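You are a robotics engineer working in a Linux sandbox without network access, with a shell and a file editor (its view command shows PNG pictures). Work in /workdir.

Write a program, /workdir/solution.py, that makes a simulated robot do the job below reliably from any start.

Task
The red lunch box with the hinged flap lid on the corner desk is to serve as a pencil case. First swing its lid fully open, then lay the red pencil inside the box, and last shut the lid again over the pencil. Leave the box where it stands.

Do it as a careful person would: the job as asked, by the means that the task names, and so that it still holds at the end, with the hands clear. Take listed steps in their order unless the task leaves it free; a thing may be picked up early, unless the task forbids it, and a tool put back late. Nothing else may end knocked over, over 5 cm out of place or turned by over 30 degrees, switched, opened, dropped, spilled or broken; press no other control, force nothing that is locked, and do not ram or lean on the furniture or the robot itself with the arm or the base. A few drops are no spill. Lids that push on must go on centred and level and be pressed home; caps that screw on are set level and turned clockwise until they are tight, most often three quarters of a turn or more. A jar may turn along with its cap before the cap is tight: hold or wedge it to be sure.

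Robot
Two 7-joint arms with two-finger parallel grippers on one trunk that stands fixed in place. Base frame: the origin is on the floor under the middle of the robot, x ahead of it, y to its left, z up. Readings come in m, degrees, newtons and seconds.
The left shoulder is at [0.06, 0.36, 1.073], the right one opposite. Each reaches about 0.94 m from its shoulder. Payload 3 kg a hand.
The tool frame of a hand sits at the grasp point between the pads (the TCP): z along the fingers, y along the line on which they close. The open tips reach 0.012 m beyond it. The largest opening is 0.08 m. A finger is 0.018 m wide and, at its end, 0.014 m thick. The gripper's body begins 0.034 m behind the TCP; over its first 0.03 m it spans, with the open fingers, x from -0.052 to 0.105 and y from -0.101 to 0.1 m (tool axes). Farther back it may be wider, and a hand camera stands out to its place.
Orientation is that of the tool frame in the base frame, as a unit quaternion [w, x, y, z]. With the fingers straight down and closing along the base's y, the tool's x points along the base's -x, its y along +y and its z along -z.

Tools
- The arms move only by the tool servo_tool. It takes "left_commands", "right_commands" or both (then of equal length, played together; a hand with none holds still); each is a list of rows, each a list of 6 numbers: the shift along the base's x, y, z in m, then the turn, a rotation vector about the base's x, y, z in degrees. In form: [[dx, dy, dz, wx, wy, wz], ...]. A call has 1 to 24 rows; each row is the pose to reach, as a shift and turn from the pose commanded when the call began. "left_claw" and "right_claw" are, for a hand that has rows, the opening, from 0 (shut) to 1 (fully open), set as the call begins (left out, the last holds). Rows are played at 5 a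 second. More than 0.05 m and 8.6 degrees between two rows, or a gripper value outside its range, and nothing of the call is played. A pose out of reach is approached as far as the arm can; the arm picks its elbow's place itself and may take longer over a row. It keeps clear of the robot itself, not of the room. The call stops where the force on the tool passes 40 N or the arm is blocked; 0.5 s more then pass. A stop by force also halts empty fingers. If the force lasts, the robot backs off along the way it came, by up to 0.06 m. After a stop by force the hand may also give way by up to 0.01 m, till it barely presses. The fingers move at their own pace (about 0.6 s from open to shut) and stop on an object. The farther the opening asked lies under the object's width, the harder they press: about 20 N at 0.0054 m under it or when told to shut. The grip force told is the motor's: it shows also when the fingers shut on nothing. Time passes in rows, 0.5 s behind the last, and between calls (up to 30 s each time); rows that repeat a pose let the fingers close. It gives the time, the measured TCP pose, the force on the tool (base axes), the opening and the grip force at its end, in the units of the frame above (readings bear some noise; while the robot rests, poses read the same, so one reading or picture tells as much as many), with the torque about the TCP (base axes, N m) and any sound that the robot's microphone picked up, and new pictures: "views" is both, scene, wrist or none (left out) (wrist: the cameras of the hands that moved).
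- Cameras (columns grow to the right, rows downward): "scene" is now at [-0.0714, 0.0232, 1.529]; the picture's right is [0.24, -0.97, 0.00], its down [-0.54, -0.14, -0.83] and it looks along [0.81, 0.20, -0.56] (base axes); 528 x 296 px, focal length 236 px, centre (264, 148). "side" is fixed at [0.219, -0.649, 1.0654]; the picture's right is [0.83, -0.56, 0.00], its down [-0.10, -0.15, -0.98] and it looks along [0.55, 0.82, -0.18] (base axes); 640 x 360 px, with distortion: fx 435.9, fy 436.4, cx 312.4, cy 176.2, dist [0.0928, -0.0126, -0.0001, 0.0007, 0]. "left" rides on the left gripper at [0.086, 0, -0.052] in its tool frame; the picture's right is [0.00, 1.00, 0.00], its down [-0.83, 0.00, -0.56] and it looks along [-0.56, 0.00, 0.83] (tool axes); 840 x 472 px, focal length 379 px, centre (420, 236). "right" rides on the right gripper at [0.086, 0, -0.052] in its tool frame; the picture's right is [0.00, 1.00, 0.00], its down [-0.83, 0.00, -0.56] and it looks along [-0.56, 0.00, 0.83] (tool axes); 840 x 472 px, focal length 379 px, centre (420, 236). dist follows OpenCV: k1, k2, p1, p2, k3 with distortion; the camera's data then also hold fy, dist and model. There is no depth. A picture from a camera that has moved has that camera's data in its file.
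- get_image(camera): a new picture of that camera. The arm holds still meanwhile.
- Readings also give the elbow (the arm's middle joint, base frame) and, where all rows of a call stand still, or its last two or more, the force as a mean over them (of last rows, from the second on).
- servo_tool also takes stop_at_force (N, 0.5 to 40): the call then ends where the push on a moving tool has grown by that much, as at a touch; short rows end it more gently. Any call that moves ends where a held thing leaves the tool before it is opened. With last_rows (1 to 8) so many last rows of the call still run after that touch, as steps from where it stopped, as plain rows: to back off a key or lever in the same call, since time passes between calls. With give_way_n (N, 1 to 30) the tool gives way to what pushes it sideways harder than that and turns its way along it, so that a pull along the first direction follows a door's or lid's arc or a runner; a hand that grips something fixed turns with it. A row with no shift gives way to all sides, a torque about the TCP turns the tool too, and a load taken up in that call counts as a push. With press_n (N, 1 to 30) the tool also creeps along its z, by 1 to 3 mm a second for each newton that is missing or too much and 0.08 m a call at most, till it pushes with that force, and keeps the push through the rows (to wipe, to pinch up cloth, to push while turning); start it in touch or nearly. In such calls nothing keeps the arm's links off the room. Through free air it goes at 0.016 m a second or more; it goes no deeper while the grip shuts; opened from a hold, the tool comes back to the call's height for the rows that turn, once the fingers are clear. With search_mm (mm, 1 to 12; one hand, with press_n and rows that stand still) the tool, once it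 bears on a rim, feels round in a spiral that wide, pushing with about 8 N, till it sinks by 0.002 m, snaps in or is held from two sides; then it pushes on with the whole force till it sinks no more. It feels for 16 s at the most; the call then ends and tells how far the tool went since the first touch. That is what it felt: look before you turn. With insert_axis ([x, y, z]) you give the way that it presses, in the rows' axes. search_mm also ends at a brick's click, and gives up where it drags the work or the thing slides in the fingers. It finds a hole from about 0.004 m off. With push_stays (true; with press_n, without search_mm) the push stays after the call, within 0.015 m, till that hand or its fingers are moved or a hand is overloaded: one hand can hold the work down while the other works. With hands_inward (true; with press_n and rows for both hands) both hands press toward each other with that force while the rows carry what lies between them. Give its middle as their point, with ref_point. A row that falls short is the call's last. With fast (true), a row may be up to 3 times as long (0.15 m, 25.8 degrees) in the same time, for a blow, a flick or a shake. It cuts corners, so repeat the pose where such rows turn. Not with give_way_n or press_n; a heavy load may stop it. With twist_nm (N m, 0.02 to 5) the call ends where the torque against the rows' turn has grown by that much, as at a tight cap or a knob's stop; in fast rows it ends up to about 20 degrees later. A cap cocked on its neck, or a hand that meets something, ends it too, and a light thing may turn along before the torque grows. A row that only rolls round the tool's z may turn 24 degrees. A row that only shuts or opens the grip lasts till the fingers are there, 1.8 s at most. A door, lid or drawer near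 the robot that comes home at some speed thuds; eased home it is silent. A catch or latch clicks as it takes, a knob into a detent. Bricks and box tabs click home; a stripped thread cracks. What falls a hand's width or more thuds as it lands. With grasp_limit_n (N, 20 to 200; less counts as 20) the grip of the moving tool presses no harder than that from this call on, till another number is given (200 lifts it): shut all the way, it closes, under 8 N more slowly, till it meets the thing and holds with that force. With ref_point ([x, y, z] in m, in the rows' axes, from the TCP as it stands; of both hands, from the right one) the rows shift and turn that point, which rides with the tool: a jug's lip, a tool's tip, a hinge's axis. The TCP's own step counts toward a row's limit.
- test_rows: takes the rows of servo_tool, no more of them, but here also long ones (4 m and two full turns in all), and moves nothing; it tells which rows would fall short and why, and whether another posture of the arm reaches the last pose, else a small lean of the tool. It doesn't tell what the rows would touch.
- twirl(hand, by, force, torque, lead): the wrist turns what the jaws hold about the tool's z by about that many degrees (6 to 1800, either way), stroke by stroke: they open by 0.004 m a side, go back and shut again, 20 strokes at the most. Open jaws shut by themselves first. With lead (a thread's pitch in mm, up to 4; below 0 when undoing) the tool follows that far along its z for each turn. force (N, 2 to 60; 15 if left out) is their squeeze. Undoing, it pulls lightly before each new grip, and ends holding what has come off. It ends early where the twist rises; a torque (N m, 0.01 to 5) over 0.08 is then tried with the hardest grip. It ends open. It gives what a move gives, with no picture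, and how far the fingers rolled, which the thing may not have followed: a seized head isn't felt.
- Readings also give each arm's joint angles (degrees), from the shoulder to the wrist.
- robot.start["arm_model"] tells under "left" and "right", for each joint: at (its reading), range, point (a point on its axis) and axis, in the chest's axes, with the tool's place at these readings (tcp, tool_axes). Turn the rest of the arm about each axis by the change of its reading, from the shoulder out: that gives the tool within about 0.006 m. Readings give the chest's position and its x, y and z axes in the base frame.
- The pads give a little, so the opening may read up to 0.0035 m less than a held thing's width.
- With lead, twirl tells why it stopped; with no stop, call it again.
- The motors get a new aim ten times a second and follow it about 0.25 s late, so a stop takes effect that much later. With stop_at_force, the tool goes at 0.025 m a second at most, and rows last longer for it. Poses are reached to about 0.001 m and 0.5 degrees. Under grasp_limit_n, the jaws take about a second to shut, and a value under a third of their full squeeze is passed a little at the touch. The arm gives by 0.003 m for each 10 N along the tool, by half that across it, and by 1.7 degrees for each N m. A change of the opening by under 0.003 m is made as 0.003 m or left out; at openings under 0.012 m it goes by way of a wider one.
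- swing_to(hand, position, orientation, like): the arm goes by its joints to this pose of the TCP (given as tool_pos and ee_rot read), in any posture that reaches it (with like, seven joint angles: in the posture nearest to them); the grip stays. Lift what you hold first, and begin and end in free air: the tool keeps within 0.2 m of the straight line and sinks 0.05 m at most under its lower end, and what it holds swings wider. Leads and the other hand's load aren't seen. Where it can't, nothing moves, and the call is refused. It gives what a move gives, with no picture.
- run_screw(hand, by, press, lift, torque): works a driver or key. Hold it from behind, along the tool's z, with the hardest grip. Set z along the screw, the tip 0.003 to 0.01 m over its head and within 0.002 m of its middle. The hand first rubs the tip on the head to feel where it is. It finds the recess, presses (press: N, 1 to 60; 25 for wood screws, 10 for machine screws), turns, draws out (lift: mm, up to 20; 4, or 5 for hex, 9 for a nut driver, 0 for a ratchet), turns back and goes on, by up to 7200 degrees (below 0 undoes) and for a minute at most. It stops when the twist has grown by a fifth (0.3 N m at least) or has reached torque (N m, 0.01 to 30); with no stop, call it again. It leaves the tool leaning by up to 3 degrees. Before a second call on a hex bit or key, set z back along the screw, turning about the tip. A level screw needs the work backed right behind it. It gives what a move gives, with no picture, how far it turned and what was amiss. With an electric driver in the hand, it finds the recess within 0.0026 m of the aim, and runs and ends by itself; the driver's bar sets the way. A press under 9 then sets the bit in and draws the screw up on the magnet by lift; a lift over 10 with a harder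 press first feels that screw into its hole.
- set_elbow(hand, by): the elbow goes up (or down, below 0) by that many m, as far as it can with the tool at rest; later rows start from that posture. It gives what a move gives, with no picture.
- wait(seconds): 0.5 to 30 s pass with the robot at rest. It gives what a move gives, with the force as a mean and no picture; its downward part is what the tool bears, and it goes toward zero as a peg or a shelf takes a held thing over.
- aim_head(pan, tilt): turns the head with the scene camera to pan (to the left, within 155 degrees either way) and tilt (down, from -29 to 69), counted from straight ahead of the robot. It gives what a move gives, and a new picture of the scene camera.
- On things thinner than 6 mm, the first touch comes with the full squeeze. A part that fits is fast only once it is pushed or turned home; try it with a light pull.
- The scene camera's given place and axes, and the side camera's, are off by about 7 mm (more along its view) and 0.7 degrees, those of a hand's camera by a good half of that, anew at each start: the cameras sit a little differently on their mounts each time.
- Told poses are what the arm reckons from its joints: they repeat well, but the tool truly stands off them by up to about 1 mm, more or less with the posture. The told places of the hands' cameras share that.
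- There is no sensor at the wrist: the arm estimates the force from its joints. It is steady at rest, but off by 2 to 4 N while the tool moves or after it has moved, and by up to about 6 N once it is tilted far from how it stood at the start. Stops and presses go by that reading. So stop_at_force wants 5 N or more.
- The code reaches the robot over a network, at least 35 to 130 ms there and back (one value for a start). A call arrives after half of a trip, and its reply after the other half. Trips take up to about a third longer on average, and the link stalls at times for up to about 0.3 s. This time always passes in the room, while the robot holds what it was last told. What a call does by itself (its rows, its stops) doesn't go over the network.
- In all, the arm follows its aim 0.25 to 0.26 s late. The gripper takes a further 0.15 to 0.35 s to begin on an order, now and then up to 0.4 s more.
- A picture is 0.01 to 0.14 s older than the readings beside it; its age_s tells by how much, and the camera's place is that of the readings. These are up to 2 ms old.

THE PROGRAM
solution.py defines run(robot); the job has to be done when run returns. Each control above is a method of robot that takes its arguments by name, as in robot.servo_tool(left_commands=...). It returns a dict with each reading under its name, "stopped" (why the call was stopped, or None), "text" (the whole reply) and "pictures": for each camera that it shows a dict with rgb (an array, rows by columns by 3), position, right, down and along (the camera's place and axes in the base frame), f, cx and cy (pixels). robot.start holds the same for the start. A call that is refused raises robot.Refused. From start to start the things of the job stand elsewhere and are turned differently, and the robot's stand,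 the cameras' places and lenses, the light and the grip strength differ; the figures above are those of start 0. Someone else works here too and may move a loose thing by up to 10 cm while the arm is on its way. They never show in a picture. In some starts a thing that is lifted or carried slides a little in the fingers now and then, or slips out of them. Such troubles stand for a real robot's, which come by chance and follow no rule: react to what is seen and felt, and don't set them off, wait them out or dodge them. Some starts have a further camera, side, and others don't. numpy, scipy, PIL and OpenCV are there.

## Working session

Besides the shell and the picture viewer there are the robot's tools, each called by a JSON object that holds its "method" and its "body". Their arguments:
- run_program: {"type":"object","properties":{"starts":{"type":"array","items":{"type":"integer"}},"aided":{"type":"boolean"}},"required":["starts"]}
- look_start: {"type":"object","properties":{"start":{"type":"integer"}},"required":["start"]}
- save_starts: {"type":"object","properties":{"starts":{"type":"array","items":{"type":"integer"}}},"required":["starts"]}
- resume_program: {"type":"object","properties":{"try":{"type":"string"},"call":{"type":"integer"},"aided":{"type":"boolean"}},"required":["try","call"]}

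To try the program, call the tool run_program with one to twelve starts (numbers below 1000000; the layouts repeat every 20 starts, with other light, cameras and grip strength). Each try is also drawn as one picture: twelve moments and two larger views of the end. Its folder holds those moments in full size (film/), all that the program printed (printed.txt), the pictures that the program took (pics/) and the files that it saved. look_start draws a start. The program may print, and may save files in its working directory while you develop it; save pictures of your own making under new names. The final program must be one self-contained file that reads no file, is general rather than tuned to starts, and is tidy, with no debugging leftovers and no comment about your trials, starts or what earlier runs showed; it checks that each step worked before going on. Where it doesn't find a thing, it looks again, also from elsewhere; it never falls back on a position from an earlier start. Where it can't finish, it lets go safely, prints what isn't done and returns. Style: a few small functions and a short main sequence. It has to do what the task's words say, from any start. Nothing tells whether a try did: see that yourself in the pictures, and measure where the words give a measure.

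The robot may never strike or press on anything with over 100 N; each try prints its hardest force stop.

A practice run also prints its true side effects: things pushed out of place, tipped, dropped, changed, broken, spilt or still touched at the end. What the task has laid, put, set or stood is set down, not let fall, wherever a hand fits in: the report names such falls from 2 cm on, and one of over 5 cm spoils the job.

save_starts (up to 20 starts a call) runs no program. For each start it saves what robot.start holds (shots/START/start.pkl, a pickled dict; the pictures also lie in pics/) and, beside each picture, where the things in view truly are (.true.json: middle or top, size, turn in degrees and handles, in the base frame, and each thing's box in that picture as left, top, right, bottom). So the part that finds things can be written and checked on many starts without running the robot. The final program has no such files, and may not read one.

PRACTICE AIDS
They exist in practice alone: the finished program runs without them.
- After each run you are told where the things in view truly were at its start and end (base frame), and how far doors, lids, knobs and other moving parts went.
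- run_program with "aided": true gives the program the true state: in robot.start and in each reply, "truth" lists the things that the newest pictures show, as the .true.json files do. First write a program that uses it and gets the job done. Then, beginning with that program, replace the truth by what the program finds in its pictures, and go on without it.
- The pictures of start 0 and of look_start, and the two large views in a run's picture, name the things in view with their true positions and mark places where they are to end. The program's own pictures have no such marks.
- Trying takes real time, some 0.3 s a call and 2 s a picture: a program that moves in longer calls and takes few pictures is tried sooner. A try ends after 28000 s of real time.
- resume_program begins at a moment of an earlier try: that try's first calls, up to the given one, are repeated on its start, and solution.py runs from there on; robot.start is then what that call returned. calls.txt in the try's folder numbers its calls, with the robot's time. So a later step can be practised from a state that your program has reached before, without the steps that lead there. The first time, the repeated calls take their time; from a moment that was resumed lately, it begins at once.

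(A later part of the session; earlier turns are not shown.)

```bash
cd /workdir; cat src/a_geo.py src/b_arm.py src/e_move.py
```

```text
"""Open the red lunch box, lay the red pencil in it and shut it again."""
from collections import namedtuple
from itertools import product

import cv2
import numpy as np
from scipy.optimize import least_squares
from scipy.spatial import ConvexHull
from scipy.spatial.transform import Rotation

UP = np.array([0., 0., 1.])
DESK = .73
HINGE_Z, HINGE_BACK = .775, .071      # height of the hinge; how far it lies behind the box's middle
HALF_LONG, HALF_WIDE, CORNER = .105, .069, .0235
LID_THICK, LID_AJAR, LID_OPEN = .03, 2.6, 105


class Failed(Exception):
    """A step that could not be done."""


# ---------------------------------------------------------------- geometry

def unit(v):
    return np.asarray(v, float) / np.linalg.norm(v)


def turn(axis, degrees):
    return Rotation.from_rotvec(unit(axis) * degrees, degrees=True).as_matrix()


def frame(z, x):
    """Tool axes with the fingers along z and the camera on the side of x."""
    z = unit(z)
    x = unit(x - z * np.dot(x, z))
    return np.column_stack([x, np.cross(z, x), z])


def lean(toward, degrees):
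    """Turn that tips the top of an upright thing toward a level direction."""
    return turn(np.cross(UP, toward), degrees)


def block_distance(points, half, corner=0.):
    """Distance of points from a block about the origin whose upright edges are rounded."""
    d = abs(points) - half + [corner, corner, 0]
    side = np.linalg.norm(np.maximum(d[..., :2], 0), axis=-1) + np.minimum(d[..., :2].max(-1), 0) - corner
    return np.hypot(np.maximum(side, 0), np.maximum(d[..., 2], 0)) + np.minimum(np.maximum(side, d[..., 2]), 0)


def rod_distance(points, a, b):
    along = np.clip((points - a) @ (b - a) / np.dot(b - a, b - a), 0, 1)
    return np.linalg.norm(points - a - along[..., None] * (b - a), axis=-1)


class Box:
    """Where the box stands and how far its lid is open: front points from the hinge to the lip, side along the hinge."""

    def __init__(self, x, y, heading, angle=0.):
        self.pose, self.angle = np.array([x, y, heading]), angle
        self.front = turn(UP, heading)[:, 0]
        self.side = np.cross(UP, self.front)
        self.middle = np.array([x, y, DESK])
        self.hinge = np.array([x, y, HINGE_Z]) - HINGE_BACK * self.front

    def offset(self, other):
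        """How far the other box stands from this one, and by how many degrees it is turned."""
        return np.linalg.norm(other.middle - self.middle), (other.pose[2] - self.pose[2] + 180) % 360 - 180

    def lid_axes(self, angle):
        """Columns: from the hinge to the lip, along the hinge, out of the lid's top."""
        return lean(-self.front, angle) @ np.column_stack([self.front, self.side, UP])

    def distance(self, points, angle):
        base = (points - self.middle - .022 * UP) @ self.lid_axes(0)
        lid = (points - self.hinge) @ self.lid_axes(angle) - [HINGE_BACK, 0, LID_THICK / 2]
        return np.minimum(block_distance(base, np.array([HALF_WIDE, HALF_LONG, .022]), CORNER),
                          block_distance(lid, np.array([HALF_WIDE, HALF_LONG, LID_THICK / 2]), CORNER))


def room_distance(points, corner):
    """Distance from the desk top and the furniture around it, which is placed from the desk's near left corner."""
    p = points - corner
    monitor = block_distance(p - [.49, -.12, .53], np.array([.355, .12, .22]))
    mug = rod_distance(p, np.array([.35, -.36, 0]), np.array([.35, -.36, .06])) - .075
    fleece = rod_distance(p, np.array([.06, -.77, -.03]), np.array([.5, -1.17, .2])) - .04
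    chair = rod_distance(p, np.array([.28, -1.04, .15]), np.array([.56, -1.2, .22])) - .09
    return np.minimum.reduce([p[..., 2], monitor, mug, fleece, chair])


# ---------------------------------------------------------------- arms

# Balls (x, y, z, radius in the tool frame) that fill the palm, the camera and the wrist.
HAND = np.array([[0, y, z, r] for y in (-.08, -.04, 0, .04, .08) for z, r in ((-.056, .02), (-.08, .025))]
                + [[-.036, 0, -.064, .02], [.096, 0, -.066, .02], [.055, 0, -.085, .012],
                   [0, -.065, -.125, .028], [0, .065, -.125, .028]]
                + [[0, 0, z, .048] for z in (-.14, -.19, -.245)])
FINGERS = np.array([[0, y, -.006, .02] for y in (-.045, 0, .045)])
RADII = np.r_[[.085] * 4, [.07] * 4, [.06] * 2, HAND[:, 3], FINGERS[:, 3]]
BERTH = RADII + .015 * (np.arange(len(RADII)) < 10)    # the links keep wider of the other arm than the hand does
WRIST_REACH = .719
CAMERA = np.array([.086, 0, -.052])

Pose = namedtuple('Pose', 'p R')
# A route has poses, the lid's angle at each, what speaks against it, how close the hand may come to the box,
# and the jaws' openings.
Route = namedtuple('Route', 'poses angles cost snug widths', defaults=[0, .008, None])
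Pencil = namedtuple('Pencil', 'middle way')
Plan = namedtuple('Plan', 'room score arm route postures')


def shifted(pose, shift):
    return Pose(pose.p + shift, pose.R)


def twist(a, b):
    return Rotation.from_matrix(b.R @ a.R.T).as_rotvec(degrees=True)


def between(a, b, share):
    return Pose(a.p + (b.p - a.p) * share, Rotation.from_rotvec(twist(a, b) * share, degrees=True).as_matrix() @ a.R)


class Arm:
    """One arm: its kinematics for many postures at once, its readings and its commanded pose."""

    def __init__(self, start, side):
        model, chest = start['arm_model'][side], np.array(start['chest position'])
        self.side = side
        self.zero, self.axes = np.array(model['at']), np.array(model['axis'])
        self.low, self.high = np.array(model['range']).T
        self.points = chest + model['point']
        self.tool = Pose(chest + model['tcp'], np.array(model['tool_axes']).T)
        self.read(start)
        self.aim = self.pose

    def read(self, reply):
        rotation = Rotation.from_quat(np.roll(reply[self.side + '_ee_rot'], -1))
        self.pose = Pose(np.array(reply[self.side + '_tool_pos']), rotation.as_matrix())
        self.force = np.array(reply[self.side + '_contact_force'])
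        self.width = reply[self.side + '_gripper_width']
        self.joints = np.array(reply[self.side + '_joint angles'])

    def forward(self, q):
        R, shift = np.tile(np.eye(3), (len(q), 1, 1)), np.zeros((len(q), 3))
        points, axes = [], []
        for point, axis, angles in zip(self.points, self.axes, (q - self.zero).T):
            points.append(R @ point + shift)
            axes.append(R @ axis)
            R = R @ Rotation.from_rotvec(np.outer(angles, axis), degrees=True).as_matrix()
            shift = points[-1] - R @ point
        return np.stack(points, 1), np.stack(axes, 1), Pose(R @ self.tool.p + shift, R @ self.tool.R)

    def inverse(self, q, goal, rounds):
        """Postures that reach the goals with the least motion from q, and how far they miss."""
        for _ in range(rounds):
            points, axes, tool = self.forward(q)
            askew = Rotation.from_matrix(goal.R @ tool.R.transpose(0, 2, 1)).as_rotvec()
            miss = np.hstack([goal.p - tool.p, .2 * askew])
            J = np.concatenate([np.cross(axes, tool.p[:, None] - points), .2 * axes], 2)
            step = np.degrees(J @ np.linalg.solve(J.transpose(0, 2, 1) @ J + 1e-4 * np.eye(6), miss[..., None]))
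            q = np.clip(q + step[..., 0] / np.maximum(1, abs(step).max(1) / 25), self.low, self.high)
        return q, np.linalg.norm(miss, axis=1)

    def balls(self, q):
        """Middles of the balls that fill the arm; their sizes are RADII."""
        points, axes, tool = self.forward(q)
        shoulder, elbow, wrist = points[:, 1], points[:, 3], points[:, 5]
        links = [shoulder + (elbow - shoulder) * s for s in (0, .33, .67, 1)]
        links += [elbow + (wrist - elbow) * s for s in (.25, .5, .75, 1)]
        links += [wrist + axes[:, 5] * s for s in (-.055, .055)]
        hand = tool.p[:, None] + np.vstack([HAND, FINGERS])[:, :3] @ tool.R.transpose(0, 2, 1)
        return np.concatenate([np.stack(links, 1), hand], 1)

    def leeway(self, q, box, angle, corner, other, snug=None):
        """Room left in each posture, in m. With snug, the fingers may touch and the hand may come that much closer to the box."""
        balls = self.balls(q)
        body = slice(-len(FINGERS) if snug else None)
        reach = WRIST_REACH - np.linalg.norm(balls[:, 7] - balls[:, 0], axis=1)
        joint = np.minimum(q - self.low, self.high - q).min(1)
        pillar = rod_distance(balls[:, 6:], self.points[0] - .4 * UP, self.points[0]) - RADII[6:] - .12
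        folded = np.linalg.norm(balls[:, 10:, None] - balls[:, None, 2:6], axis=3) - RADII[10:, None] - RADII[2:6]
        apart = np.linalg.norm(balls[:, body, None] - other, axis=3) - BERTH[body, None] - BERTH
        room = (room_distance(balls, corner) - RADII)[:, body]
        near = (box.distance(balls, angle) - RADII)[:, body]
        return np.minimum.reduce([2 * reach, joint / 500, pillar.min(1), folded.min((1, 2)) + .02, apart.min((1, 2)),
                                  room.min(1), near.min(1) + (snug or -.005)])

    def plan(self, routes, box, corner, other, prefer=0, shunned=()):
        """The route, and the postures along it, that leave the most room.

        other holds the other arm's balls, prefer the worth of an elbow held out, shunned the postures not to start near.
        """
        seeds = [self.zero + [swivel, 0, -swivel, 0, 0, 0, roll] for swivel in (-80, -40, 0, 40, 80) for roll in (-170, -60, 50)]
        seeds = np.array([self.joints] + seeds)
        chosen = np.repeat(np.arange(len(routes)), len(seeds))
        angles, snug = routes[0].angles, routes[0].snug
        order = np.arange(len(angles))[::-1 if angles[0] > angles[-1] else 1]    # postures are easier to find at a low lid
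        postures, room = np.tile(seeds, (len(routes), 1))[:, None], np.full(len(chosen), .03)
        for i in order:
            goal = Pose(*(np.array(part)[chosen] for part in zip(*(route.poses[i] for route in routes))))
            q, miss = self.inverse(postures[:, -1], goal, 20 if i == order[0] else 4)
            room = np.minimum(room, self.leeway(q, box, angles[i], corner, other, snug if i else None) - 5 * miss)
            hopeful = room >= min(-.03, room.max())
            chosen, postures, room = chosen[hopeful], np.hstack([postures, q[:, None]])[hopeful], room[hopeful]
        postures = postures[:, 1 + order]
        for share in np.linspace(0, 1, 13)[2:-1]:
            way = self.joints + (postures[:, 0] - self.joints) * share
            room = np.minimum(room, self.leeway(way, box, angles[0], corner, other))
        for posture in shunned:
            room[abs(postures[:, 0] - posture).max(1) < 15] = -1
        score = np.minimum(room, 6 * room) - np.array([route.cost for route in routes])[chosen]
        elbow_out = self.forward(postures[:, -1])[0][:, 3, 1] * np.sign(self.points[0, 1])
        best = np.argmax(score + prefer * elbow_out - abs(postures[:, 0] - self.joints).sum(1) * 1e-5)
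        return Plan(room[best], score[best], self, routes[chosen[best]], postures[best])


# ---------------------------------------------------------------- moving

class Rig:
    """The robot with its two arms, and what it has seen: the desk's corner, the box at first (home) and now."""

    def __init__(self, robot):
        self.robot = robot
        self.arms = Arm(robot.start, 'left'), Arm(robot.start, 'right')
        self.corner = self.home = self.box = self.views = None
        self.reply, self.setbacks, self.pencil_taken = robot.start, 0, False

    def other(self, arm):
        return self.arms[arm is self.arms[0]]

    def read(self, reply):
        self.reply = reply
        for arm in self.arms:
            arm.read(reply)
        return reply

    def look(self, camera):
        keep(self, camera, self.robot.get_image(camera=camera)); return self.kept  #DEV
        return self.robot.get_image(camera=camera)['pictures'][camera]

    def move(self, paths, step=.03, claw=None, **options):
        """Leads each arm through its poses; False where a force or the arm's reach ended the move."""
        rows = {arm: [arm.aim] for arm in paths}
        for goals in zip(*paths.values()):
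            legs = [(rows[arm][-1], goal) for arm, goal in zip(paths, goals)]
            span = max(max(np.linalg.norm(b.p - a.p), np.linalg.norm(twist(a, b)) * .004) for a, b in legs)
            count = int(span / step) + 1
            for arm, (a, b) in zip(paths, legs):
                rows[arm] += [between(a, b, (i + 1) / count) for i in range(count)]
        for first in range(1, len(rows[arm]), 24):
            for arm in paths:
                part = rows[arm][first:first + 24]
                options[arm.side + '_commands'] = [[*(pose.p - arm.aim.p), *twist(arm.aim, pose)] for pose in part]
                if claw is not None:
                    options[arm.side + '_claw'] = min(claw / .08, 1)
                arm.aim = part[-1]
            reply = self.read(self.robot.servo_tool(**options))
            if reply['stopped'] or 'out of reach' in reply['text']:
                log('   !!', reply['stopped'], [l for l in reply['text'].split('\n') if 'reach' in l])  #DEV
                for arm in self.arms if reply['stopped'] else paths:
                    arm.aim = arm.pose
                return False
        return True

    def lead(self, arm, poses, **options):
        if not self.move({arm: poses}, **options):
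            raise Failed(f'the {arm.side} hand was stopped on its way')

    def settle(self, arm, width):
        """Sets the jaws in free air and counts later moves from where the hand has come to rest."""
        self.grip(arm, width)
        log('   off', np.round((arm.pose.p - arm.aim.p) * 1e3, 1), np.round(twist(arm.aim, arm.pose), 1))  #DEV
        arm.aim = arm.pose

    def grip(self, arm, width, **options):
        self.move({arm: [arm.aim] * 4}, claw=width, **options)

    def plan(self, arms, routes, box, other_joints=None, prefer=0, refused=()):
        """The best plan for one of the arms, the other standing where it is or in the given posture."""
        plans = []
        for arm in arms:
            other = self.other(arm)
            balls = other.balls(np.array([other.joints if other_joints is None else other_joints]))[0]
            shunned = [plan.postures[0] for plan in refused if plan.arm is arm]
            plans.append(arm.plan(routes, box, self.corner, balls, prefer, shunned))
        return max(plans, key=lambda plan: plan.score)

    def swing(self, plan):
        """Goes by the joints to the first pose of a plan; False if the robot finds no way there."""
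        arm, first = plan.arm, plan.route.poses[0]
        try:
            reply = self.read(self.robot.swing_to(
                hand=arm.side, position=first.p.tolist(), like=plan.postures[0].tolist(),
                orientation=np.roll(Rotation.from_matrix(first.R).as_quat(), 1).tolist()))
        except self.robot.Refused as refusal:
            log('   refused', str(refusal)[:400], arm.joints, np.round(plan.postures[0]), self.other(arm).joints)  #DEV
            return False
        arm.aim = arm.pose
        if reply['stopped']:
            raise Failed(f'the {arm.side} arm was stopped on its way')
        return True

    def can_follow(self, arm, route):
        rows = [[*(pose.p - arm.aim.p), *twist(arm.aim, pose)] for pose in route.poses]
        text = self.robot.test_rows(**{arm.side + '_commands': rows})['text']
        if 'fall short' in text: log('   test', text[:200])  #DEV
        return 'fall short' not in text

    def set_out(self, arms, routes, prefer=0):
        """Brings one of the arms to the start of the best route that it can follow."""
        refused = []
        for _ in range(8):
            plan = self.plan(arms, routes, self.box, prefer=prefer, refused=refused)
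            log('  plan', plan.arm.side, round(plan.room, 3), round(plan.route.cost, 4))  #DEV
            if plan.room < -.02:
                break
            if not self.swing(plan):
                refused.append(plan)
            elif self.can_follow(plan.arm, plan.route):
                return plan.arm, plan.route
            else:
                routes = [route for route in routes if route is not plan.route] or routes
        raise Failed('no hand finds a way there')


def park(rig, arm):
    spots = [np.array([x, np.sign(arm.points[0, 1]) * y, 1.02]) for x, y in ((.36, .3), (.33, .2))]
    if min(np.linalg.norm(arm.pose.p - spot) for spot in spots) > .01:
        turns = [frame(-UP, turn(UP, yaw) @ [-1, 0, 0]) for yaw in (0, 90)]
        rig.set_out([arm], [Route([Pose(*pose)], [rig.box.angle]) for pose in product(spots, turns)])


def let_go(rig):
    """Sets down a pencil that is still held, and draws the hands back from the things on the desk."""
    for arm in rig.arms:
        if arm.pose.p[2] < 1 and arm.pose.p[0] > .4:
            holding = .004 < arm.width < .011
            if holding:
                rig.move({arm: [Pose(np.r_[arm.aim.p[:2], DESK + .014], arm.aim.R)]}, step=.01, stop_at_force=6)
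            rig.grip(arm, .02 if holding else .08 * (arm.width > .004))
            back = shifted(arm.aim, -.04 * arm.aim.R[:, 2])
            rig.move({arm: [back, shifted(back, .05 * UP)]}, step=.01)
```

```bash
cd /workdir; cat src/f_look.py src/h_job.py src/z_dev.py; grep 'TRIAL\|RESULT\|^   H\|!!' runs/102_*/log.txt | cut -c1-220
```

```text
# ---------------------------------------------------------------- looking

def look_at(rig, arm, target, distance, yaws, pitch=0):
    rig.set_out([arm], view_routes(rig.box, target, distance, yaws, pitch))
    if arm.width < .07:
        rig.grip(arm, .08)
    return rig.look(arm.side)


def survey(rig):
    """Looks at the box from three sides and measures where it stands and how far its lid is open."""
    for arm in (rig.arms[1], rig.arms[1], rig.arms[0], rig.arms[1]):
        park(rig, rig.other(arm))
        last, low = rig.box, rig.box.angle < 10
        target, distance = (last.middle + .04 * UP, .3) if low else (last.middle + .08 * UP, .38)
        try:
            rig.views = [look_at(rig, arm, target, distance, yaws) for yaws in ((-80, -60, -40), (0,), (80, 60, 40))]
        except Failed:
            continue
        guesses = product((0,) if rig.home else (0, 180), (0,) if low else (0, 60, LID_OPEN))
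        fits = [fit_box(rig.views, Box(*(last.pose + [0, 0, half]), angle)) for half, angle in guesses]
        share, box = max(fits, key=lambda fit: fit[0])
        log('  survey', np.round([f[0] for f in fits], 2), np.round(np.r_[box.pose * [1e3, 1e3, 1], box.angle], 1), error(rig, box))  #DEV
        if share > .4:
            rig.box = box
        if share > .65 and last.offset(box)[0] < .05 and low == (box.angle < 10):
            return park(rig, arm)
    raise Failed('the box is not seen clearly')


def find_box(rig):
    """Spreads the arms, spots the box and the desk with the head's camera, and takes a close look at both."""
    rig.move({arm: [Pose(np.array([.28, .56 * np.sign(arm.points[0, 1]), 1.12]), arm.aim.R)] for arm in rig.arms}, step=.04)
    for pan, tilt in ((0, 45), (-25, 50), (25, 50), (0, 30)):
        view = rig.read(rig.robot.aim_head(pan=pan, tilt=tilt))['pictures']['scene']
        rig.box = spot_box(view)
        rig.corner = rig.box and spot_desk_corner(view, rig.box.middle, .9)
        if rig.corner is not None:
            break
    else:
        raise Failed('the box is not found')
    inside = rig.corner + [.07, -.12, 0]
    corner = spot_desk_corner(look_at(rig, rig.arms[0], inside, .36, (-90, -45, 0), 25), inside, .25)
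    log('corner', np.round(rig.corner, 3), corner)  #DEV
    if corner is not None and np.linalg.norm(corner - rig.corner) < .08:
        rig.corner = corner
    survey(rig)
    rig.home = rig.box


def find_pencil(rig):
    for aside, ahead, arm in ((.25, .17, 0), (.15, .1, 0), (.4, .2, 0), (.12, .3, 0), (-.12, .12, 1)):
        arm, target = rig.arms[arm], np.array([rig.corner[0] + ahead, rig.box.middle[1] + aside, DESK])
        try:
            pencil = spot_pencil(look_at(rig, arm, target, .38, (180, -135, 135, -90, 90), 30), target)
        except Failed:
            continue
        finally:
            park(rig, arm)
        if pencil:
            return pencil
    raise Failed('the pencil is not found')


def check_box(rig, arm):
    """A last look before a hand closes in on the box. Where someone has moved it, that is its place from now on."""
    view, last = rig.look(arm.side), rig.box
    log('  check', np.round(np.percentile(np.r_[-999, outside(view, outline(view), rig.box)], (50, 90, 100))))  #DEV
    if np.sum(outside(view, outline(view), last) > 50) > 25:
        survey(rig)
        rig.home = Box(*(rig.home.pose + rig.box.pose - last.pose), rig.home.angle)
        raise Failed('the box has been moved')


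# ---------------------------------------------------------------- the other steps

def swing_lid(rig, shutting):
    """Carries the lid to its end. If the jaws then cannot open freely, it is taken back up, where it leans off the finger."""
    box = rig.box
    arm, route = rig.set_out(rig.arms, lid_routes(box, shutting))
    rig.settle(arm, .08)
    check_box(rig, arm)
    rig.lead(arm, route.poses[1:2], step=.015)
    rig.settle(arm, .08)
    rig.lead(arm, route.poses[2:3], step=.005)
    rig.grip(arm, route.widths[0], grasp_limit_n=20)
    rig.box = Box(*box.pose, LID_OPEN)
    out = [(arm.width, state(rig))]  #DEV
    stages = list(zip(route.poses[2:-2], route.widths))
    for pose, width in stages[1:]:
        rig.lead(arm, [pose], step=.008, claw=width)
        out.append(stage(rig, arm, box))  #DEV
    idle = arm.force
    rig.grip(arm, .08)
    log('  release', idle, arm.force, arm.width)  #DEV
    if shutting and arm.force[2] - idle[2] > 5.5:
        for pose, width in stages[-1:] * 2 + stages[::-1]:
            rig.lead(arm, [pose], step=.008, claw=width)
            log('   back', stage(rig, arm, box))  #DEV
        raise Failed('the lid has caught on a finger')
    rig.lead(arm, route.poses[-2:], step=.01)
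    log('  swing', *out, state(rig))  #DEV
    rig.box = Box(*box.pose, route.angles[-1])
    park(rig, arm)
    rig.box = Box(*box.pose, LID_OPEN)


def press_lid(rig):
    arm, route = rig.set_out(rig.arms, press_routes(rig.box))
    rig.grip(arm, 0)
    rig.lead(arm, route.poses[1:2], step=.02)
    idle = arm.force[2]
    for depth in np.arange(0, .02, .003):
        moved = rig.move({arm: [shifted(route.poses[2], -depth * UP)]}, step=.001)
        log('  press', depth, arm.force, arm.pose.p[2], state(rig))  #DEV
        if not moved or 'click' in rig.reply['text'] or arm.force[2] - idle > 27:
            break
    rig.lead(arm, route.poses[1::-1], step=.02)


def slide_box(rig, goal):
    arm, route = rig.set_out(rig.arms, slide_routes(rig.box, goal))
    rig.grip(arm, route.widths[0])
    rig.lead(arm, route.poses[1:2], step=.02)
    for _ in range(3):
        if rig.move({arm: route.poses[2:4]}, step=.003):
            break
    log('  slide', np.round(goal.pose * [1e3, 1e3, 1]), arm.force, arm.pose.p[2], state(rig))  #DEV
    rig.lead(arm, [shifted(arm.aim, .09 * UP)], step=.015)
    rig.box = goal


def pinch_up(rig, arm, grasp):
    """Feels for what the pencil lies on and shuts the jaws just clear of it, lest they gather up paper."""
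    rig.lead(arm, [shifted(grasp, .008 * UP)], step=.02)
    rig.move({arm: [shifted(grasp, -.0035 * UP)] * 3}, step=.0015)
    ground = arm.pose.p[2] - grasp.p[2]
    log('  ground', round(ground * 1e3, 1), arm.force)  #DEV
    if ground > .003:
        raise Failed('a finger has come down on something')
    rig.lead(arm, [shifted(grasp, (ground + .0015) * UP)] * 3)
    log('  clear', round((arm.pose.p[2] - grasp.p[2]) * 1e3, 1), arm.force)  #DEV
    rig.grip(arm, 0, grasp_limit_n=20)
    rig.pencil_taken = True


def carry_pencil(rig):
    """Lays the pencil in the box or, where no hand can, at a place from which the other one can."""
    box, pencil = rig.box, find_pencil(rig)
    routes = carry_routes(box, pencil, places_in_box(box), (-12, 0, 12))
    routes += carry_routes(box, pencil, places_on_desk(box, rig.corner), (0,))
    arm, route = rig.set_out(rig.arms, routes)
    rig.settle(arm, route.widths[0])
    seen = spot_pencil(rig.look(arm.side), pencil.middle)
    log('  pencil', np.round(pencil.middle, 3), seen and np.round((seen.middle - pencil.middle) * 1e3), pen(rig))  #DEV
    if not seen or np.linalg.norm(seen.middle - pencil.middle) > .02 or abs(seen.way @ pencil.way) < .98:
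        raise Failed('the pencil has been moved')
    pinch_up(rig, arm, shifted(route.poses[1], seen.middle - pencil.middle))
    for poses, step in ((route.poses[2:-1], .02), ([shifted(route.poses[-1], .01 * UP)], .015), (route.poses[-1:], .003)):
        log('  hold', arm.width, arm.force, pen(rig))  #DEV
        if not .004 < arm.width < .011:
            raise Failed('the pencil is not between the fingers')
        rig.lead(arm, poses, step=step)
    log('  down', arm.width, arm.force, pen(rig), state(rig))  #DEV
    rig.grip(arm, .016)
    rig.lead(arm, route.poses[-2:-4:-1], step=.015)


# ---------------------------------------------------------------- the job

def lid_is_shut(rig):
    return rig.box.angle < rig.home.angle + LID_AJAR / 2


def lid_is_open(rig):
    return rig.box.angle > LID_OPEN - 3


def pencil_is_in(rig):
    return rig.pencil_taken and any(pencil_on_floor(view, rig.box) for view in rig.views)


def box_is_home(rig):
    distance, turned = rig.box.offset(rig.home)
    return distance < .012 and abs(turned) < 6


def room_left(rig, box):
    """The least room that the hands would have, with the box there, in the steps at the lid that are still to come."""
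    room = rig.plan(rig.arms, lid_routes(Box(*box.pose, LID_OPEN), shutting=True), box).room
    if room > -.03 and box.angle < 10:
        room = min(room, rig.plan(rig.arms, lid_routes(box, shutting=False), box).room)
    if room > -.03 and lid_is_shut(rig):
        room = min(room, plan_opening(rig, box)[0] + .003)
    return room


def make_room(rig):
    """Slides the box, by as little as will do, where the hands lack room or it has drifted far; True if it did."""
    box, low = rig.box, rig.box.angle < 10
    best, most = box, -1 if low and box.offset(rig.home)[0] > .052 else room_left(rig, box)
    log('  here', round(most, 3))  #DEV
    if most < (min(.008 * rig.setbacks - .006, .008) if low else -.012):
        for stand in stands(rig.home, box, rig.arms[1].points[0]):
            best, most = max((best, most), (stand, room_left(rig, stand) - .003), key=lambda choice: choice[1])
            if most > .006:
                break
    if best is not box:
        log('  room', round(most, 3), np.round(rig.home.offset(best), 3))  #DEV
        slide_box(rig, best)
    return best is not box


def open_lid(rig):
    if rig.box.angle < 10 and make_room(rig):
        return
    if lid_is_shut(rig):
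        free_catch(rig)
    else:
        swing_lid(rig, shutting=False)


def shut_lid(rig):
    if lid_is_open(rig) and make_room(rig):
        return
    if rig.box.angle < 10:
        press_lid(rig)
    else:
        swing_lid(rig, shutting=True)


def put_box_back(rig):
    slide_box(rig, rig.home)


def insist(rig, step, done, tries):
    """Takes a step and looks at the box, till the look shows that it has worked."""
    for _ in range(tries):
        if done(rig):
            return
        try:
            step(rig)
        except Failed as reason:
            log('FAILED', reason)  #DEV
            print(f'Once more: {reason}.')
            rig.setbacks += 1
            let_go(rig)
        survey(rig)
    if not done(rig):
        raise Failed(f'{tries} attempts have failed')


def run(robot):
    rig = Rig(robot)
    steps = [('opening the lid', open_lid, lid_is_open, 16),
             ('laying the pencil in the box', carry_pencil, pencil_is_in, 6),
             ('shutting the lid', shut_lid, lid_is_shut, 9),
             ('leaving the box in its place', put_box_back, box_is_home, 4)]
    try:
        find_box(rig)
        while steps:
            insist(rig, *steps[0][1:])
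            del steps[0]
    except Failed as reason:
        let_go(rig)
        print(f'Not done: {", ".join(step[0] for step in steps)} ({reason}).')


import pickle
DATA = []
def log(*a):
    print(*a, file=open('log.txt', 'a'))
def thing(rig, name):
    return next((t for t in rig.reply.get('truth', []) if t['name'] == name), None)
def state(rig):
    l, b = thing(rig, 'lunch box lid'), thing(rig, 'lunch box')
    snd = [x[:60] for x in rig.reply.get('text', '').split('\n') if 'click' in x or 'thud' in x]
    return ((l['now'], l['pivot']) if l else ('',), b and (b['yaw'], b.get('tilt', '')), *snd)
def true_box(rig):
    l = thing(rig, 'lunch box lid')
    if not l: return None
    ax = np.array(l['axis']); n = unit(np.cross(UP, ax) * [1, 1, 0])
    if l['now'] < 60: n = unit(n + unit((np.array(l['handles'][0]) - l['pivot']) * [1, 1, 0]))
    return Box(*(np.array(l['pivot']) + HINGE_BACK * n)[:2], np.degrees(np.arctan2(n[1], n[0])), l['now'])
def error(rig, b):
    t = true_box(rig)
    return np.round(np.r_[(b.middle - t.middle) @ t.lid_axes(0)[:, :2] * 1e3, t.offset(b)[1], b.angle - t.angle], 1) if t else ''
def stage(rig, arm, box):
    t = true_box(rig)
    return f'{arm.width * 1e3:.0f}/' + (f'{t.angle:.0f}/' + ','.join(f'{v:.0f}' for v in (t.middle - box.middle) @ box.lid_axes(0)[:, :2] * 1e3) if t else f'{np.linalg.norm(arm.force):.0f}N') + '*' * len(state(rig)[2:])
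def keep(rig, cam, r):
    rig.kept = r['pictures'][cam]
    if 'truth' in r: rig.reply = dict(rig.reply, truth=r['truth'])
    v = dict(rig.kept); v['rgb'] = cv2.imencode('.jpg', v['rgb'], [cv2.IMWRITE_JPEG_QUALITY, 98, cv2.IMWRITE_JPEG_SAMPLING_FACTOR, cv2.IMWRITE_JPEG_SAMPLING_FACTOR_444])[1]
    DATA.append(dict(cam=cam, view=v, truth=r.get('truth'), box=np.r_[rig.box.pose, rig.box.angle])); pickle.dump(DATA, open('data.pkl', 'wb'))
np.set_printoptions(suppress=True, linewidth=200)
def pen(rig):
    p = thing(rig, 'pencil'); return p and (p['centre'], p['yaw'], p.get('tilt'))
TRIAL {'verbose': 1} head 61 right brace [-0.   -0.67 -0.74] [-0.62  0.59 -0.53] [-0.009, -0.014, 0.012] hook [-0.14 -0.19 -0.97] 1 idle [2.6 1.4 0.3] [ 0.8 -0.5  0.2]
   H [-1.  2.  0.] L [ 1. -1.  1.] T [ 0.1  0.1 -0. ] c [110. 103. -12.] l [151.  -6.  -8.] piv [-3.  1.  0.] ax [-0.1  0.6] hz 7 w 58.7 up 0 -0.0
   H [-4. 12.  3.] L [  4. -10.   0.] T [0.1 0.1 0. ] c [111. 102. -11.] l [151.  -6.  -7.] piv [-4.  1.  1.] ax [-0.1  0.6] hz 7 w 58.7 up 0 0.0
   H [-4. 14.  6.] L [  4. -12.  -3.] T [-0.5  0.1 -0. ] c [110. 102. -12.] l [151.  -6.  -7.] piv [-4.  1.  0.] ax [-0.1  0.6] hz 7 w 58.7 up 0 0.1
   H [-6. 22. 12.] L [  8. -20.  -7.] T [-0.9 -0.1 -0.1] c [112. 100. -12.] l [151.  -7.  -8.] piv [-6.  0. -1.] ax [-0.6  0. ] hz 8 w 58.7 up 0 0.1
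   H [-6. 24. 14.] L [  7. -21.  -9.] T [-1.1 -0.  -0.1] c [111.  99. -12.] l [151.  -7.  -8.] piv [-6.  0. -1.] ax [-0.6  0. ] hz 8 w 58.7 up 1 0.2
   H [-7. 22. 14.] L [  7. -21.  -7.] T [-1.7 -0.3 -0.1] c [110. 100. -19.] l [150.  -7.  -8.] piv [-4. -1.  0.] ax [-1.4  0. ] hz 14 w 59.1 up 6 3.1
RESULT {'verbose': 1} OK V 14 L 9 k 5
   !! stopped in row 4 (right hand): the force on the tool passed its limit at 40 N (the readings are from after the stop); the commanded pose is now the measured one []
TRIAL {'verbose': 1} head 61 right brace [-0.   -0.67 -0.74] [-0.62  0.59 -0.53] [-0.009, -0.014, 0.012] hook [-0.14 -0.19 -0.97] 1 idle [ 2.4 -0.9  1.9] [2.1 0.7 2.1]
   H [ 1.  5. -2.] L [-1. -1.  1.] T [ 0.  -0.   0.1] c [109. 102. -14.] l [150.  -7.  -8.] piv [-1.  0.  2.] ax [-0.6  1.7] hz 8 w 57.8 up 0 -0.0
   H [-4. 10.  2.] L [ 4. -8.  0.] T [-0.  -0.2 -0.1] c [110. 101. -16.] l [150.  -7.  -9.] piv [-3.  1.  2.] ax [-0.6  1.7] hz 9 w 57.4 up 1 0.0
   H [-3. 16.  6.] L [  4. -12.  -2.] T [-0.7 -0.2  0. ] c [110. 101. -15.] l [150.  -7.  -8.] piv [-4.  0.  1.] ax [-0.6  1.1] hz 8 w 57.4 up 1 0.1
   H [-6. 20. 11.] L [  7. -18.  -7.] T [-1.6 -0.3  0.1] c [110.  99. -16.] l [150.  -8.  -8.] piv [-5.  1.  1.] ax [-0.6  1.1] hz 8 w 57.4 up 0 0.1
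   H [-5. 25. 16.] L [  8. -22. -11.] T [-2.  -0.3  0.1] c [111.  99. -16.] l [150.  -7.  -8.] piv [-6.  0.  0.] ax [-0.6  0.6] hz 9 w 58.1 up 1 0.3
   H [-5. 26. 15.] L [  8. -23. -16.] T [-2.  -0.4  0. ] c [111.  99. -16.] l [150.  -7.  -8.] piv [-6.  0.  0.] ax [-0.6  0.6] hz 9 w 58.7 up 2 0.5
   H [-6. 27. 16.] L [  8. -24. -18.] T [-2.1 -0.7  0. ] c [111.  99. -17.] l [150.  -6.  -7.] piv [-6.  1. -1.] ax [-0.1  0. ] hz 9 w 59.4 up 3 0.6
   H [ 1. 18.  5.] L [  1. -15.  -9.] T [-0.6 -0.3  0.6] c [118.  90. -34.] l [150.  -6.  -8.] piv [-8.  2.  4.] ax [-1.4  3.4] hz 14 w 59.1 up 6 0.0
   H [-5. 27.  8.] L [  6. -24. -10.] T [ 0.1 -0.2  0.8] c [118.  90. -33.] l [149.  -6.  -8.] piv [-10.   1.   2.] ax [-1.4  1.1] hz 13 w 59.1 up 6 0.0
   H [-8. 33. 13.] L [  9. -28. -13.] T [-0.  -0.4  0.7] c [119.  88. -33.] l [150.  -7.  -8.] piv [-11.   2.   2.] ax [-1.9  0.6] hz 14 w 59.1 up 6 -0.0
   H [-9. 32. 21.] L [  9. -26. -16.] T [-0.3 -0.6  0.8] c [118.  89. -33.] l [149.  -7.  -8.] piv [-11.   2.   2.] ax [-1.9  0. ] hz 14 w 59.1 up 7 -0.0
   H [-8. 30. 20.] L [  8. -24. -19.] T [-0.7 -0.7  0.8] c [119.  89. -33.] l [149.  -7.  -8.] piv [-11.   2.   3.] ax [-1.9  0. ] hz 15 w 59.1 up 8 -0.0
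   H [-8. 32. 23.] L [ 10. -27. -23.] T [-1.1 -0.7  0.7] c [118.  90. -34.] l [150.  -5.  -8.] piv [-12.   1.   3.] ax [-1.4  0. ] hz 17 w 59.1 up 10 -0.0
RESULT {'verbose': 1} no V 23 L 23 k 12
TRIAL {'verbose': 1} head 57 right brace [-0.   -0.67 -0.74] [-0.62  0.59 -0.53] [-0.009, -0.014, 0.012] hook [-0.14 -0.19 -0.97] 1 idle [0.9 0.4 0.4] [ 0.4 -0.5  0.7]
   H [-1.  1.  1.] L [-0. -0.  0.] T [ 0. -0.  0.] c [110. 102. -11.] l [149.  -7.  -6.] piv [-1.  0.  0.] ax [-0.7  0.6] hz 6 w 59.4 up 0 -0.0
   H [-4. 11.  1.] L [  3. -10.  -0.] T [-0.  -0.1 -0.1] c [111. 100. -11.] l [150.  -7.  -7.] piv [-3.  1.  0.] ax [-0.7  0.6] hz 7 w 59.4 up 0 0.0
   H [-4. 15.  6.] L [  4. -14.  -4.] T [-0.6 -0.1 -0.1] c [111. 100. -11.] l [150.  -7.  -7.] piv [-4.  0.  0.] ax [-0.7  0. ] hz 6 w 59.1 up 0 0.0
   H [-7. 18. 12.] L [  7. -17.  -7.] T [-1.2 -0.1 -0.2] c [111.  99. -11.] l [150.  -6.  -7.] piv [-5.  0. -1.] ax [-0.4  0. ] hz 7 w 59.1 up 0 0.1
   H [-7. 23. 17.] L [  9. -23. -12.] T [-1.4 -0.  -0.2] c [110.  99. -12.] l [150.  -6.  -7.] piv [-5.  0. -1.] ax [0.1 0. ] hz 7 w 59.4 up 1 0.2
   H [-6. 26. 19.] L [  8. -26. -15.] T [-1.6 -0.2 -0.1] c [110.  99. -12.] l [150.  -5.  -7.] piv [-6. -0. -1.] ax [0.1 0. ] hz 8 w 60.1 up 2 0.5
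   H [-7. 25. 18.] L [  9. -26. -16.] T [-1.4 -0.3 -0.1] c [110. 100. -14.] l [150.  -5.  -8.] piv [-6. -0.  0.] ax [ 0.1 -0.6] hz 10 w 60.1 up 3 1.3
   H [-7. 26. 18.] L [ 10. -27. -17.] T [-1.4 -0.3 -0.2] c [110. 100. -14.] l [150.  -4.  -7.] piv [-6. -0.  0.] ax [ 0.1 -0.6] hz 10 w 60.1 up 4 1.4
   H [-6. 28. 20.] L [  8. -29. -18.] T [-1.6 -0.5 -0.3] c [110.  99. -15.] l [150.  -5.  -7.] piv [-6. -0.  1.] ax [ 0.1 -1.1] hz 11 w 60.1 up 5 1.5
   H [-7. 26. 19.] L [ 10. -27. -20.] T [-1.9 -0.6 -0.4] c [110.  99. -16.] l [150.  -5.  -8.] piv [-6. -0.  1.] ax [ 0.1 -1.1] hz 13 w 60.1 up 6 1.7
   H [-7. 28. 23.] L [ 10. -30. -24.] T [-2.2 -0.9 -0.2] c [111.  99. -16.] l [150.  -5.  -8.] piv [-7.  0.  1.] ax [ 0.1 -1.1] hz 14 w 60.1 up 7 1.8
   !! stopped in row 2 (right hand): the force on the tool passed its limit at 40 N (the readings are from after the stop); the commanded pose is now the measured one []
RESULT {'verbose': 1} OK V 23 L 24 k 10
   !! stopped in row 3 (right hand): the force on the tool passed its limit at 40 N (the readings are from after the stop); the commanded pose is now the measured one []
TRIAL {'verbose': 1} head 62 right brace [ 0.   -0.67 -0.74] [-0.62  0.59 -0.53] [-0.009, -0.014, 0.012] hook [-0.14 -0.19 -0.97] 1 idle [1.9 0.1 1.1] [1.8 1.  1.3]
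   H [ 1.  4. -0.] L [-1. -1. -1.] T [-0.1  0.   0.1] c [112. 102. -13.] l [150.  -7.  -8.] piv [-2. -0.  1.] ax [-0.9  1.1] hz 8 w 58.4 up 0 -0.0
   H [-4. 11.  2.] L [ 3. -9. -1.] T [-0.2 -0.1 -0.1] c [112. 101. -13.] l [150.  -7.  -8.] piv [-4.  0.  1.] ax [-0.9  1.1] hz 8 w 58.1 up 1 0.0
   H [-4. 17.  6.] L [  4. -14.  -4.] T [-0.8 -0.1 -0.1] c [111. 101. -13.] l [149.  -7.  -8.] piv [-4.  0.  1.] ax [-0.9  1.1] hz 8 w 58.1 up 1 0.1
   H [-7. 21. 11.] L [  7. -18.  -7.] T [-1.5 -0.  -0.1] c [112. 100. -13.] l [150.  -7.  -8.] piv [-5.  1.  0.] ax [-0.9  0.6] hz 8 w 58.1 up 1 0.1
   H [-5. 24. 14.] L [  5. -20.  -9.] T [-1.9 -0.4  0. ] c [112. 100. -14.] l [150.  -7.  -8.] piv [-4. -0.  0.] ax [-0.9  0.6] hz 8 w 58.1 up 0 0.3
   H [-0. 13.  2.] L [  0. -11.  -5.] T [-0.6 -0.2  0.4] c [119.  88. -33.] l [150.  -8.  -8.] piv [-7.  3.  7.] ax [-1.9  4.6] hz 13 w 57.4 up 5 0.0
   H [-4. 23.  4.] L [  3. -20.  -4.] T [-0.2 -0.2  0.7] c [119.  88. -33.] l [150.  -9.  -8.] piv [-9.  3.  4.] ax [-2.2  2.9] hz 12 w 57.4 up 4 -0.0
   !! stopped in row 5 (left hand): the force on the tool passed its limit at 40 N (the readings are from after the stop); the commanded pose is now the measured one []
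RESULT {'verbose': 1} no V 14 L 9 k 6
```

```bash
cd /workdir; sed -n 1,60p src/d_see.py; ls runs/102_*/ runs/102_*/film | head -50; ls runs | tail -30
```

```text
# ---------------------------------------------------------------- seeing

def camera_axes(view):
    return np.column_stack([view['right'], view['down'], view['along']])


def project(view, points):
    local = (points - view['position']) @ camera_axes(view)
    return local[..., :2] / np.maximum(local[..., 2:], 1e-3) * view['f'] + [view['cx'], view['cy']]


def sample(image, pixels):
    pixels = pixels.astype(np.float32)
    return cv2.remap(image, pixels[..., 0], pixels[..., 1], cv2.INTER_LINEAR)


def top_view(view, middle, half, height, cell):
    """The picture laid onto a level square, and the place of each of its cells."""
    steps = np.arange(-half, half, cell)
    x, y = np.meshgrid(middle[0] + steps, middle[1] + steps, indexing='ij')
    places = np.dstack([x, y, np.full_like(x, height)])
    return sample(view['rgb'], project(view, places)), places


def tinted(rgb, low, high, saturation):
    """Mask of the pixels whose hue lies between low and high degrees, red being 0."""
    hue, strength, value = cv2.split(cv2.cvtColor(rgb.astype(np.float32) / 255, cv2.COLOR_RGB2HSV))
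    hue = (hue + 180) % 360 - 180
    return ((low < hue) & (hue < high) & (strength > saturation) & (value > .15)).astype(np.uint8)


def redness(rgb):
    """How red each pixel is, about nothing for wood, paper and greys, and the mask of the red things."""
    r, g, b = cv2.split(cv2.GaussianBlur(rgb.astype(np.float32), (0, 0), .8))
    red = r - 2 * g + b
    return red, ((red > .17 * (r + 25)) & (red > .5 * morph(red, cv2.MORPH_DILATE, 7))).astype(np.uint8)


def morph(image, operation, size):
    return cv2.morphologyEx(image, operation, cv2.getStructuringElement(cv2.MORPH_ELLIPSE, (size, size)))


def patches(mask):
    count, labels = cv2.connectedComponents(mask)
    return [labels == i for i in range(1, count)]


def extent(points):
    """Middle, direction, length and breadth of a level patch."""
    axes = np.linalg.svd(points - points.mean(0), full_matrices=False)[2]
    low, high = np.percentile(points @ axes.T, (.5, 99.5), axis=0)
    return (low + high) / 2 @ axes, axes[0], *(high - low)[:2]


def spot_box(view):
    """Roughly where the box stands, from the head's picture; which long side has the lip is left open."""
    rgb, places = top_view(view, (.7, 0), .6, HINGE_Z, .004)
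    patch = max(patches(morph(redness(rgb)[1], cv2.MORPH_OPEN, 9)), key=np.sum, default=None)
runs/102_start50010/:
calls.txt
data.pkl
film
film.png
log.txt
pics
printed.txt
solution.py

runs/102_start50010/film:
00_0s.png
01_18s.png
02_38s.png
03_63s.png
04_80s.png
05_97s.png
06_116s.png
07_140s.png
08_167s.png
09_209s.png
10_248s.png
11_283s.png
092_start35012
093_start35012
094_start35012
095_start35012
096_start35012
097_start35012
098_start30000
099_start40000
099_start41001
099_start42002
099_start43003
099_start44004
099_start45005
099_start46006
099_start47007
099_start48008
099_start49009
100_start50010
100_start51011
100_start52012
100_start53013
100_start54014
100_start55015
100_start56016
100_start57017
100_start58018
100_start59019
101_start50010
101_start58018
102_start50010
```

View /workdir/start0/pics/000_side.png

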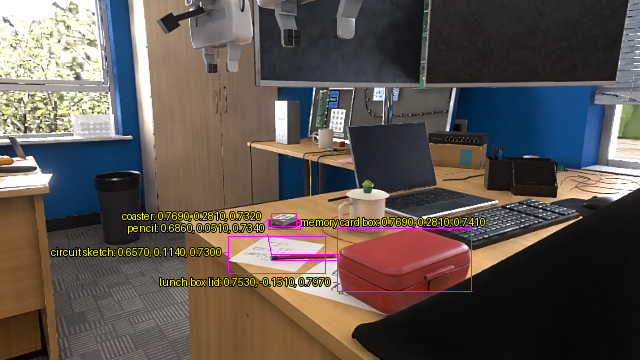

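```bash
cd /workdir; sed -n 60,157p src/d_see.py; ls runs/102_start50010/pics | head -40
```

```text
    patch = max(patches(morph(redness(rgb)[1], cv2.MORPH_OPEN, 9)), key=np.sum, default=None)
    if patch is not None:
        middle, way, length, breadth = extent(places[patch])
        if .18 < length < .33 and .11 < breadth < .26:
            return Box(*middle[:2], np.degrees(np.arctan2(way[1], way[0])) + 90)


def spot_desk_corner(view, inside, half):
    """The near left corner of the wooden top around a point."""
    rgb, places = top_view(view, inside, half, DESK, .004)
    around = np.linalg.norm(places - inside, axis=2) < half / 3
    strength = cv2.cvtColor(rgb, cv2.COLOR_RGB2HSV)[..., 1][around & (tinted(rgb, 18, 48, .3) > 0)] / 255
    if len(strength) > 100:
        wood = morph(tinted(rgb, 18, 48, .75 * np.median(strength)), cv2.MORPH_OPEN, 7)
        top = max(patches(wood), key=lambda patch: (patch & around).sum(), default=around)
        points = places[top & (places[..., 0] < inside[0] + .03)]
        left = np.percentile(points[:, 1], 99.5)
        return np.array([points[points[:, 1] > left - .015, 0].min(), left, DESK])


def shell(*rings):
    """Corner points of a part of the box; each ring gives a height over the hinge and the half width there."""
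    arc = np.array([turn(UP, angle)[:2, 0] for angle in np.linspace(0, 90, 5)]) * CORNER - CORNER
    return np.array([[HINGE_BACK + sx * (half + x), sy * (half + .0357 + y), z]
                     for (z, half), (x, y), sx, sy in product(rings, arc, (1, -1), (1, -1))])


def block(*ranges):
    return np.array(list(product(*ranges)))


# The convex parts of the box, in the axes of Box.lid_axes: base, flap and knuckles; lid and lip.
BASE_PARTS = [shell((-.045, .06), (-.038, .063), (-.0015, .0678)), block((.13, .1412), (-.0235, .0235), (-.0225, -.002)),
              *(block((-.0021, .003), (side * .035, side * .083), (-.001, .001)) for side in (1, -1))]
LID_PARTS = [shell((0, .0684), (.0237, .0658), (.028, .061)), block((.14, .1449), (-.0337, .0337), (.002, .009))]


def outline(view):
    """Pixels on the sharp stretches of the edge of the largest red thing."""
    red, mask = redness(view['rgb'])
    mask = morph(morph(mask, cv2.MORPH_CLOSE, 5), cv2.MORPH_OPEN, 9)
    contours = cv2.findContours(mask, cv2.RETR_EXTERNAL, cv2.CHAIN_APPROX_NONE)[0]
    edge = max(contours, key=cv2.contourArea, default=np.zeros((0, 1, 2), int))[::3, 0]
    return edge[morph(red, cv2.MORPH_GRADIENT, 5)[edge[:, 1], edge[:, 0]] > 25]


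def outside(view, pixels, box):
    """By how many pixels each one lies outside the box's silhouette."""
    parts = [box.hinge + part @ box.lid_axes(angle).T
             for parts, angle in ((BASE_PARTS, 0), (LID_PARTS, box.angle)) for part in parts]
    hulls = [ConvexHull(project(view, part)).equations for part in parts]
    return np.min([(pixels @ hull[:, :2].T + hull[:, 2]).max(1) for hull in hulls], 0)


def remounted(view, error):
    """The view with its camera shifted and turned on its mount, in units of the usual error."""
    axes = camera_axes(view)
    right, down, along = (axes @ Rotation.from_rotvec(error[3:] * .4, degrees=True).as_matrix()).T
    return dict(view, position=view['position'] + axes @ error[:3] * .003, right=right, down=down, along=along)


def fit_box(views, guess):
    """Fits the box, and the camera's mount with it, to the outlines; gives the share of them that agrees, and the box."""
    edges = [outline(view) for view in views]

    def misses(x, slack):
        off = np.concatenate([outside(remounted(view, x[4:10]), edge, Box(*x[:4])) for view, edge in zip(views, edges)])
        return np.r_[x[4:], .3 * slack * np.arctan((off + .5 + .5 * x[10]) / slack)]

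    x = np.r_[guess.pose, guess.angle, np.zeros(7)]
    for slack in (30, 5, 1):
        fit = least_squares(misses, x, x_scale=[.001, .001] + [1] * 9, max_nfev=25, ftol=1e-4, args=(slack,))
        x = fit.x
    return np.sum(abs(fit.fun[7:]) < .3) / max(len(fit.fun) - 7, 300), Box(*x[:4])


def spot_pencil(view, near):
    """The pencil on the desk: a straight, thin, red thing of its length."""
    rgb, places = top_view(view, near, .3, DESK + .004, .001)
    mask = redness(rgb)[1] & tinted(rgb, -25, 12, .3)
    thin = morph(mask & ~morph(morph(mask, cv2.MORPH_OPEN, 17), cv2.MORPH_DILATE, 7), cv2.MORPH_OPEN, 3)
    for patch in patches(thin):
        if patch.sum() > 400:
            middle, way, length, breadth = extent(places[patch])
            if .1 < length < .14 and breadth < .014:
                return Pencil(middle, way)


def pencil_on_floor(view, box):
    """Whether the pencil's pale point and dark end show, the right distance apart, on the red floor of the box."""
    rgb, places = top_view(view, box.middle, .13, DESK + .008, .001)
    floor = block_distance((places - box.middle) @ box.lid_axes(0), np.array([.063, .098, 1]), CORNER) < 0
    red = redness(rgb)[0]
    around = morph(red, cv2.MORPH_CLOSE, 21)
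    holes = (red < .55 * around) & (around > .5 * np.median(red[floor])) & floor
    spots = [patch for patch in patches(holes.astype(np.uint8)) if 8 < patch.sum() < 250]
    return any(.118 < np.linalg.norm(places[point].mean(0) - places[end].mean(0)) < .14
               and rgb[point].mean() > 1.5 * rgb[end].mean() for point, end in product(spots, spots))
000_left.json
000_left.png
000_right.json
000_right.png
000_scene.json
000_scene.png
000_side.json
000_side.png
002_scene.json
002_scene.png
005_left.json
005_left.png
011_right.json
011_right.png
015_right.json
015_right.png
018_right.json
018_right.png
039_right.json
039_right.png
088_right.json
088_right.png
129_right.json
129_right.png
187_right.json
187_right.png
```

```bash
cd /workdir; cat runs/102_start50010/calls.txt | sed -n 1,75p | cut -c1-160
```

```text
1 3.7 s servo_tool
2 5.0 s aim_head
3 7.7 s swing_to
4 7.7 s test_rows
5 7.8 s get_image
6 10.6 s swing_to
7 10.7 s test_rows
8 14.6 s swing_to
9 14.7 s test_rows
10 14.8 s get_image
11 17.5 s swing_to
12 17.6 s test_rows
13 17.7 s get_image
14 20.8 s swing_to
15 20.9 s test_rows
16 21.0 s get_image
17 25.4 s swing_to
18 25.5 s test_rows
19 26.5 s wait
20 29.8 s swing_to
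21 29.9 s test_rows
22 31.3 s servo_tool
23 32.7 s servo_tool
24 38.1 s servo_tool
25 39.9 s servo_tool
26 41.7 s servo_tool
27 42.8 s wait
28 45.3 s swing_to
29 45.4 s test_rows
30 50.8 s swing_to
31 50.9 s test_rows
32 50.9 s get_image
33 52.4 s servo_tool
34 53.8 s servo_tool
35 55.2 s servo_tool
36 57.0 s servo_tool
37 60.1 s swing_to
38 60.2 s test_rows
39 61.5 s servo_tool
40 63.0 s servo_tool
41 64.5 s servo_tool
42 65.9 s servo_tool
43 67.1 s servo_tool
44 68.5 s servo_tool
45 69.7 s servo_tool
46 70.9 s servo_tool
47 72.5 s servo_tool
48 73.9 s servo_tool
49 75.7 s servo_tool
50 77.3 s servo_tool
51 80.3 s swing_to
52 80.3 s test_rows
53 81.4 s wait
54 86.0 s swing_to
55 86.1 s test_rows
56 89.4 s swing_to
57 89.5 s test_rows
58 91.7 s servo_tool
59 93.0 s servo_tool
60 97.2 s servo_tool
61 98.6 s servo_tool
62 100.0 s servo_tool
63 101.4 s servo_tool
64 103.0 s servo_tool
65 104.4 s servo_tool
66 105.4 s wait
67 108.6 s swing_to
68 108.7 s test_rows
69 113.7 s swing_to
70 113.7 s test_rows
71 113.8 s get_image
72 115.7 s servo_tool
73 117.1 s servo_tool
74 118.5 s servo_tool
75 120.5 s servo_tool
```

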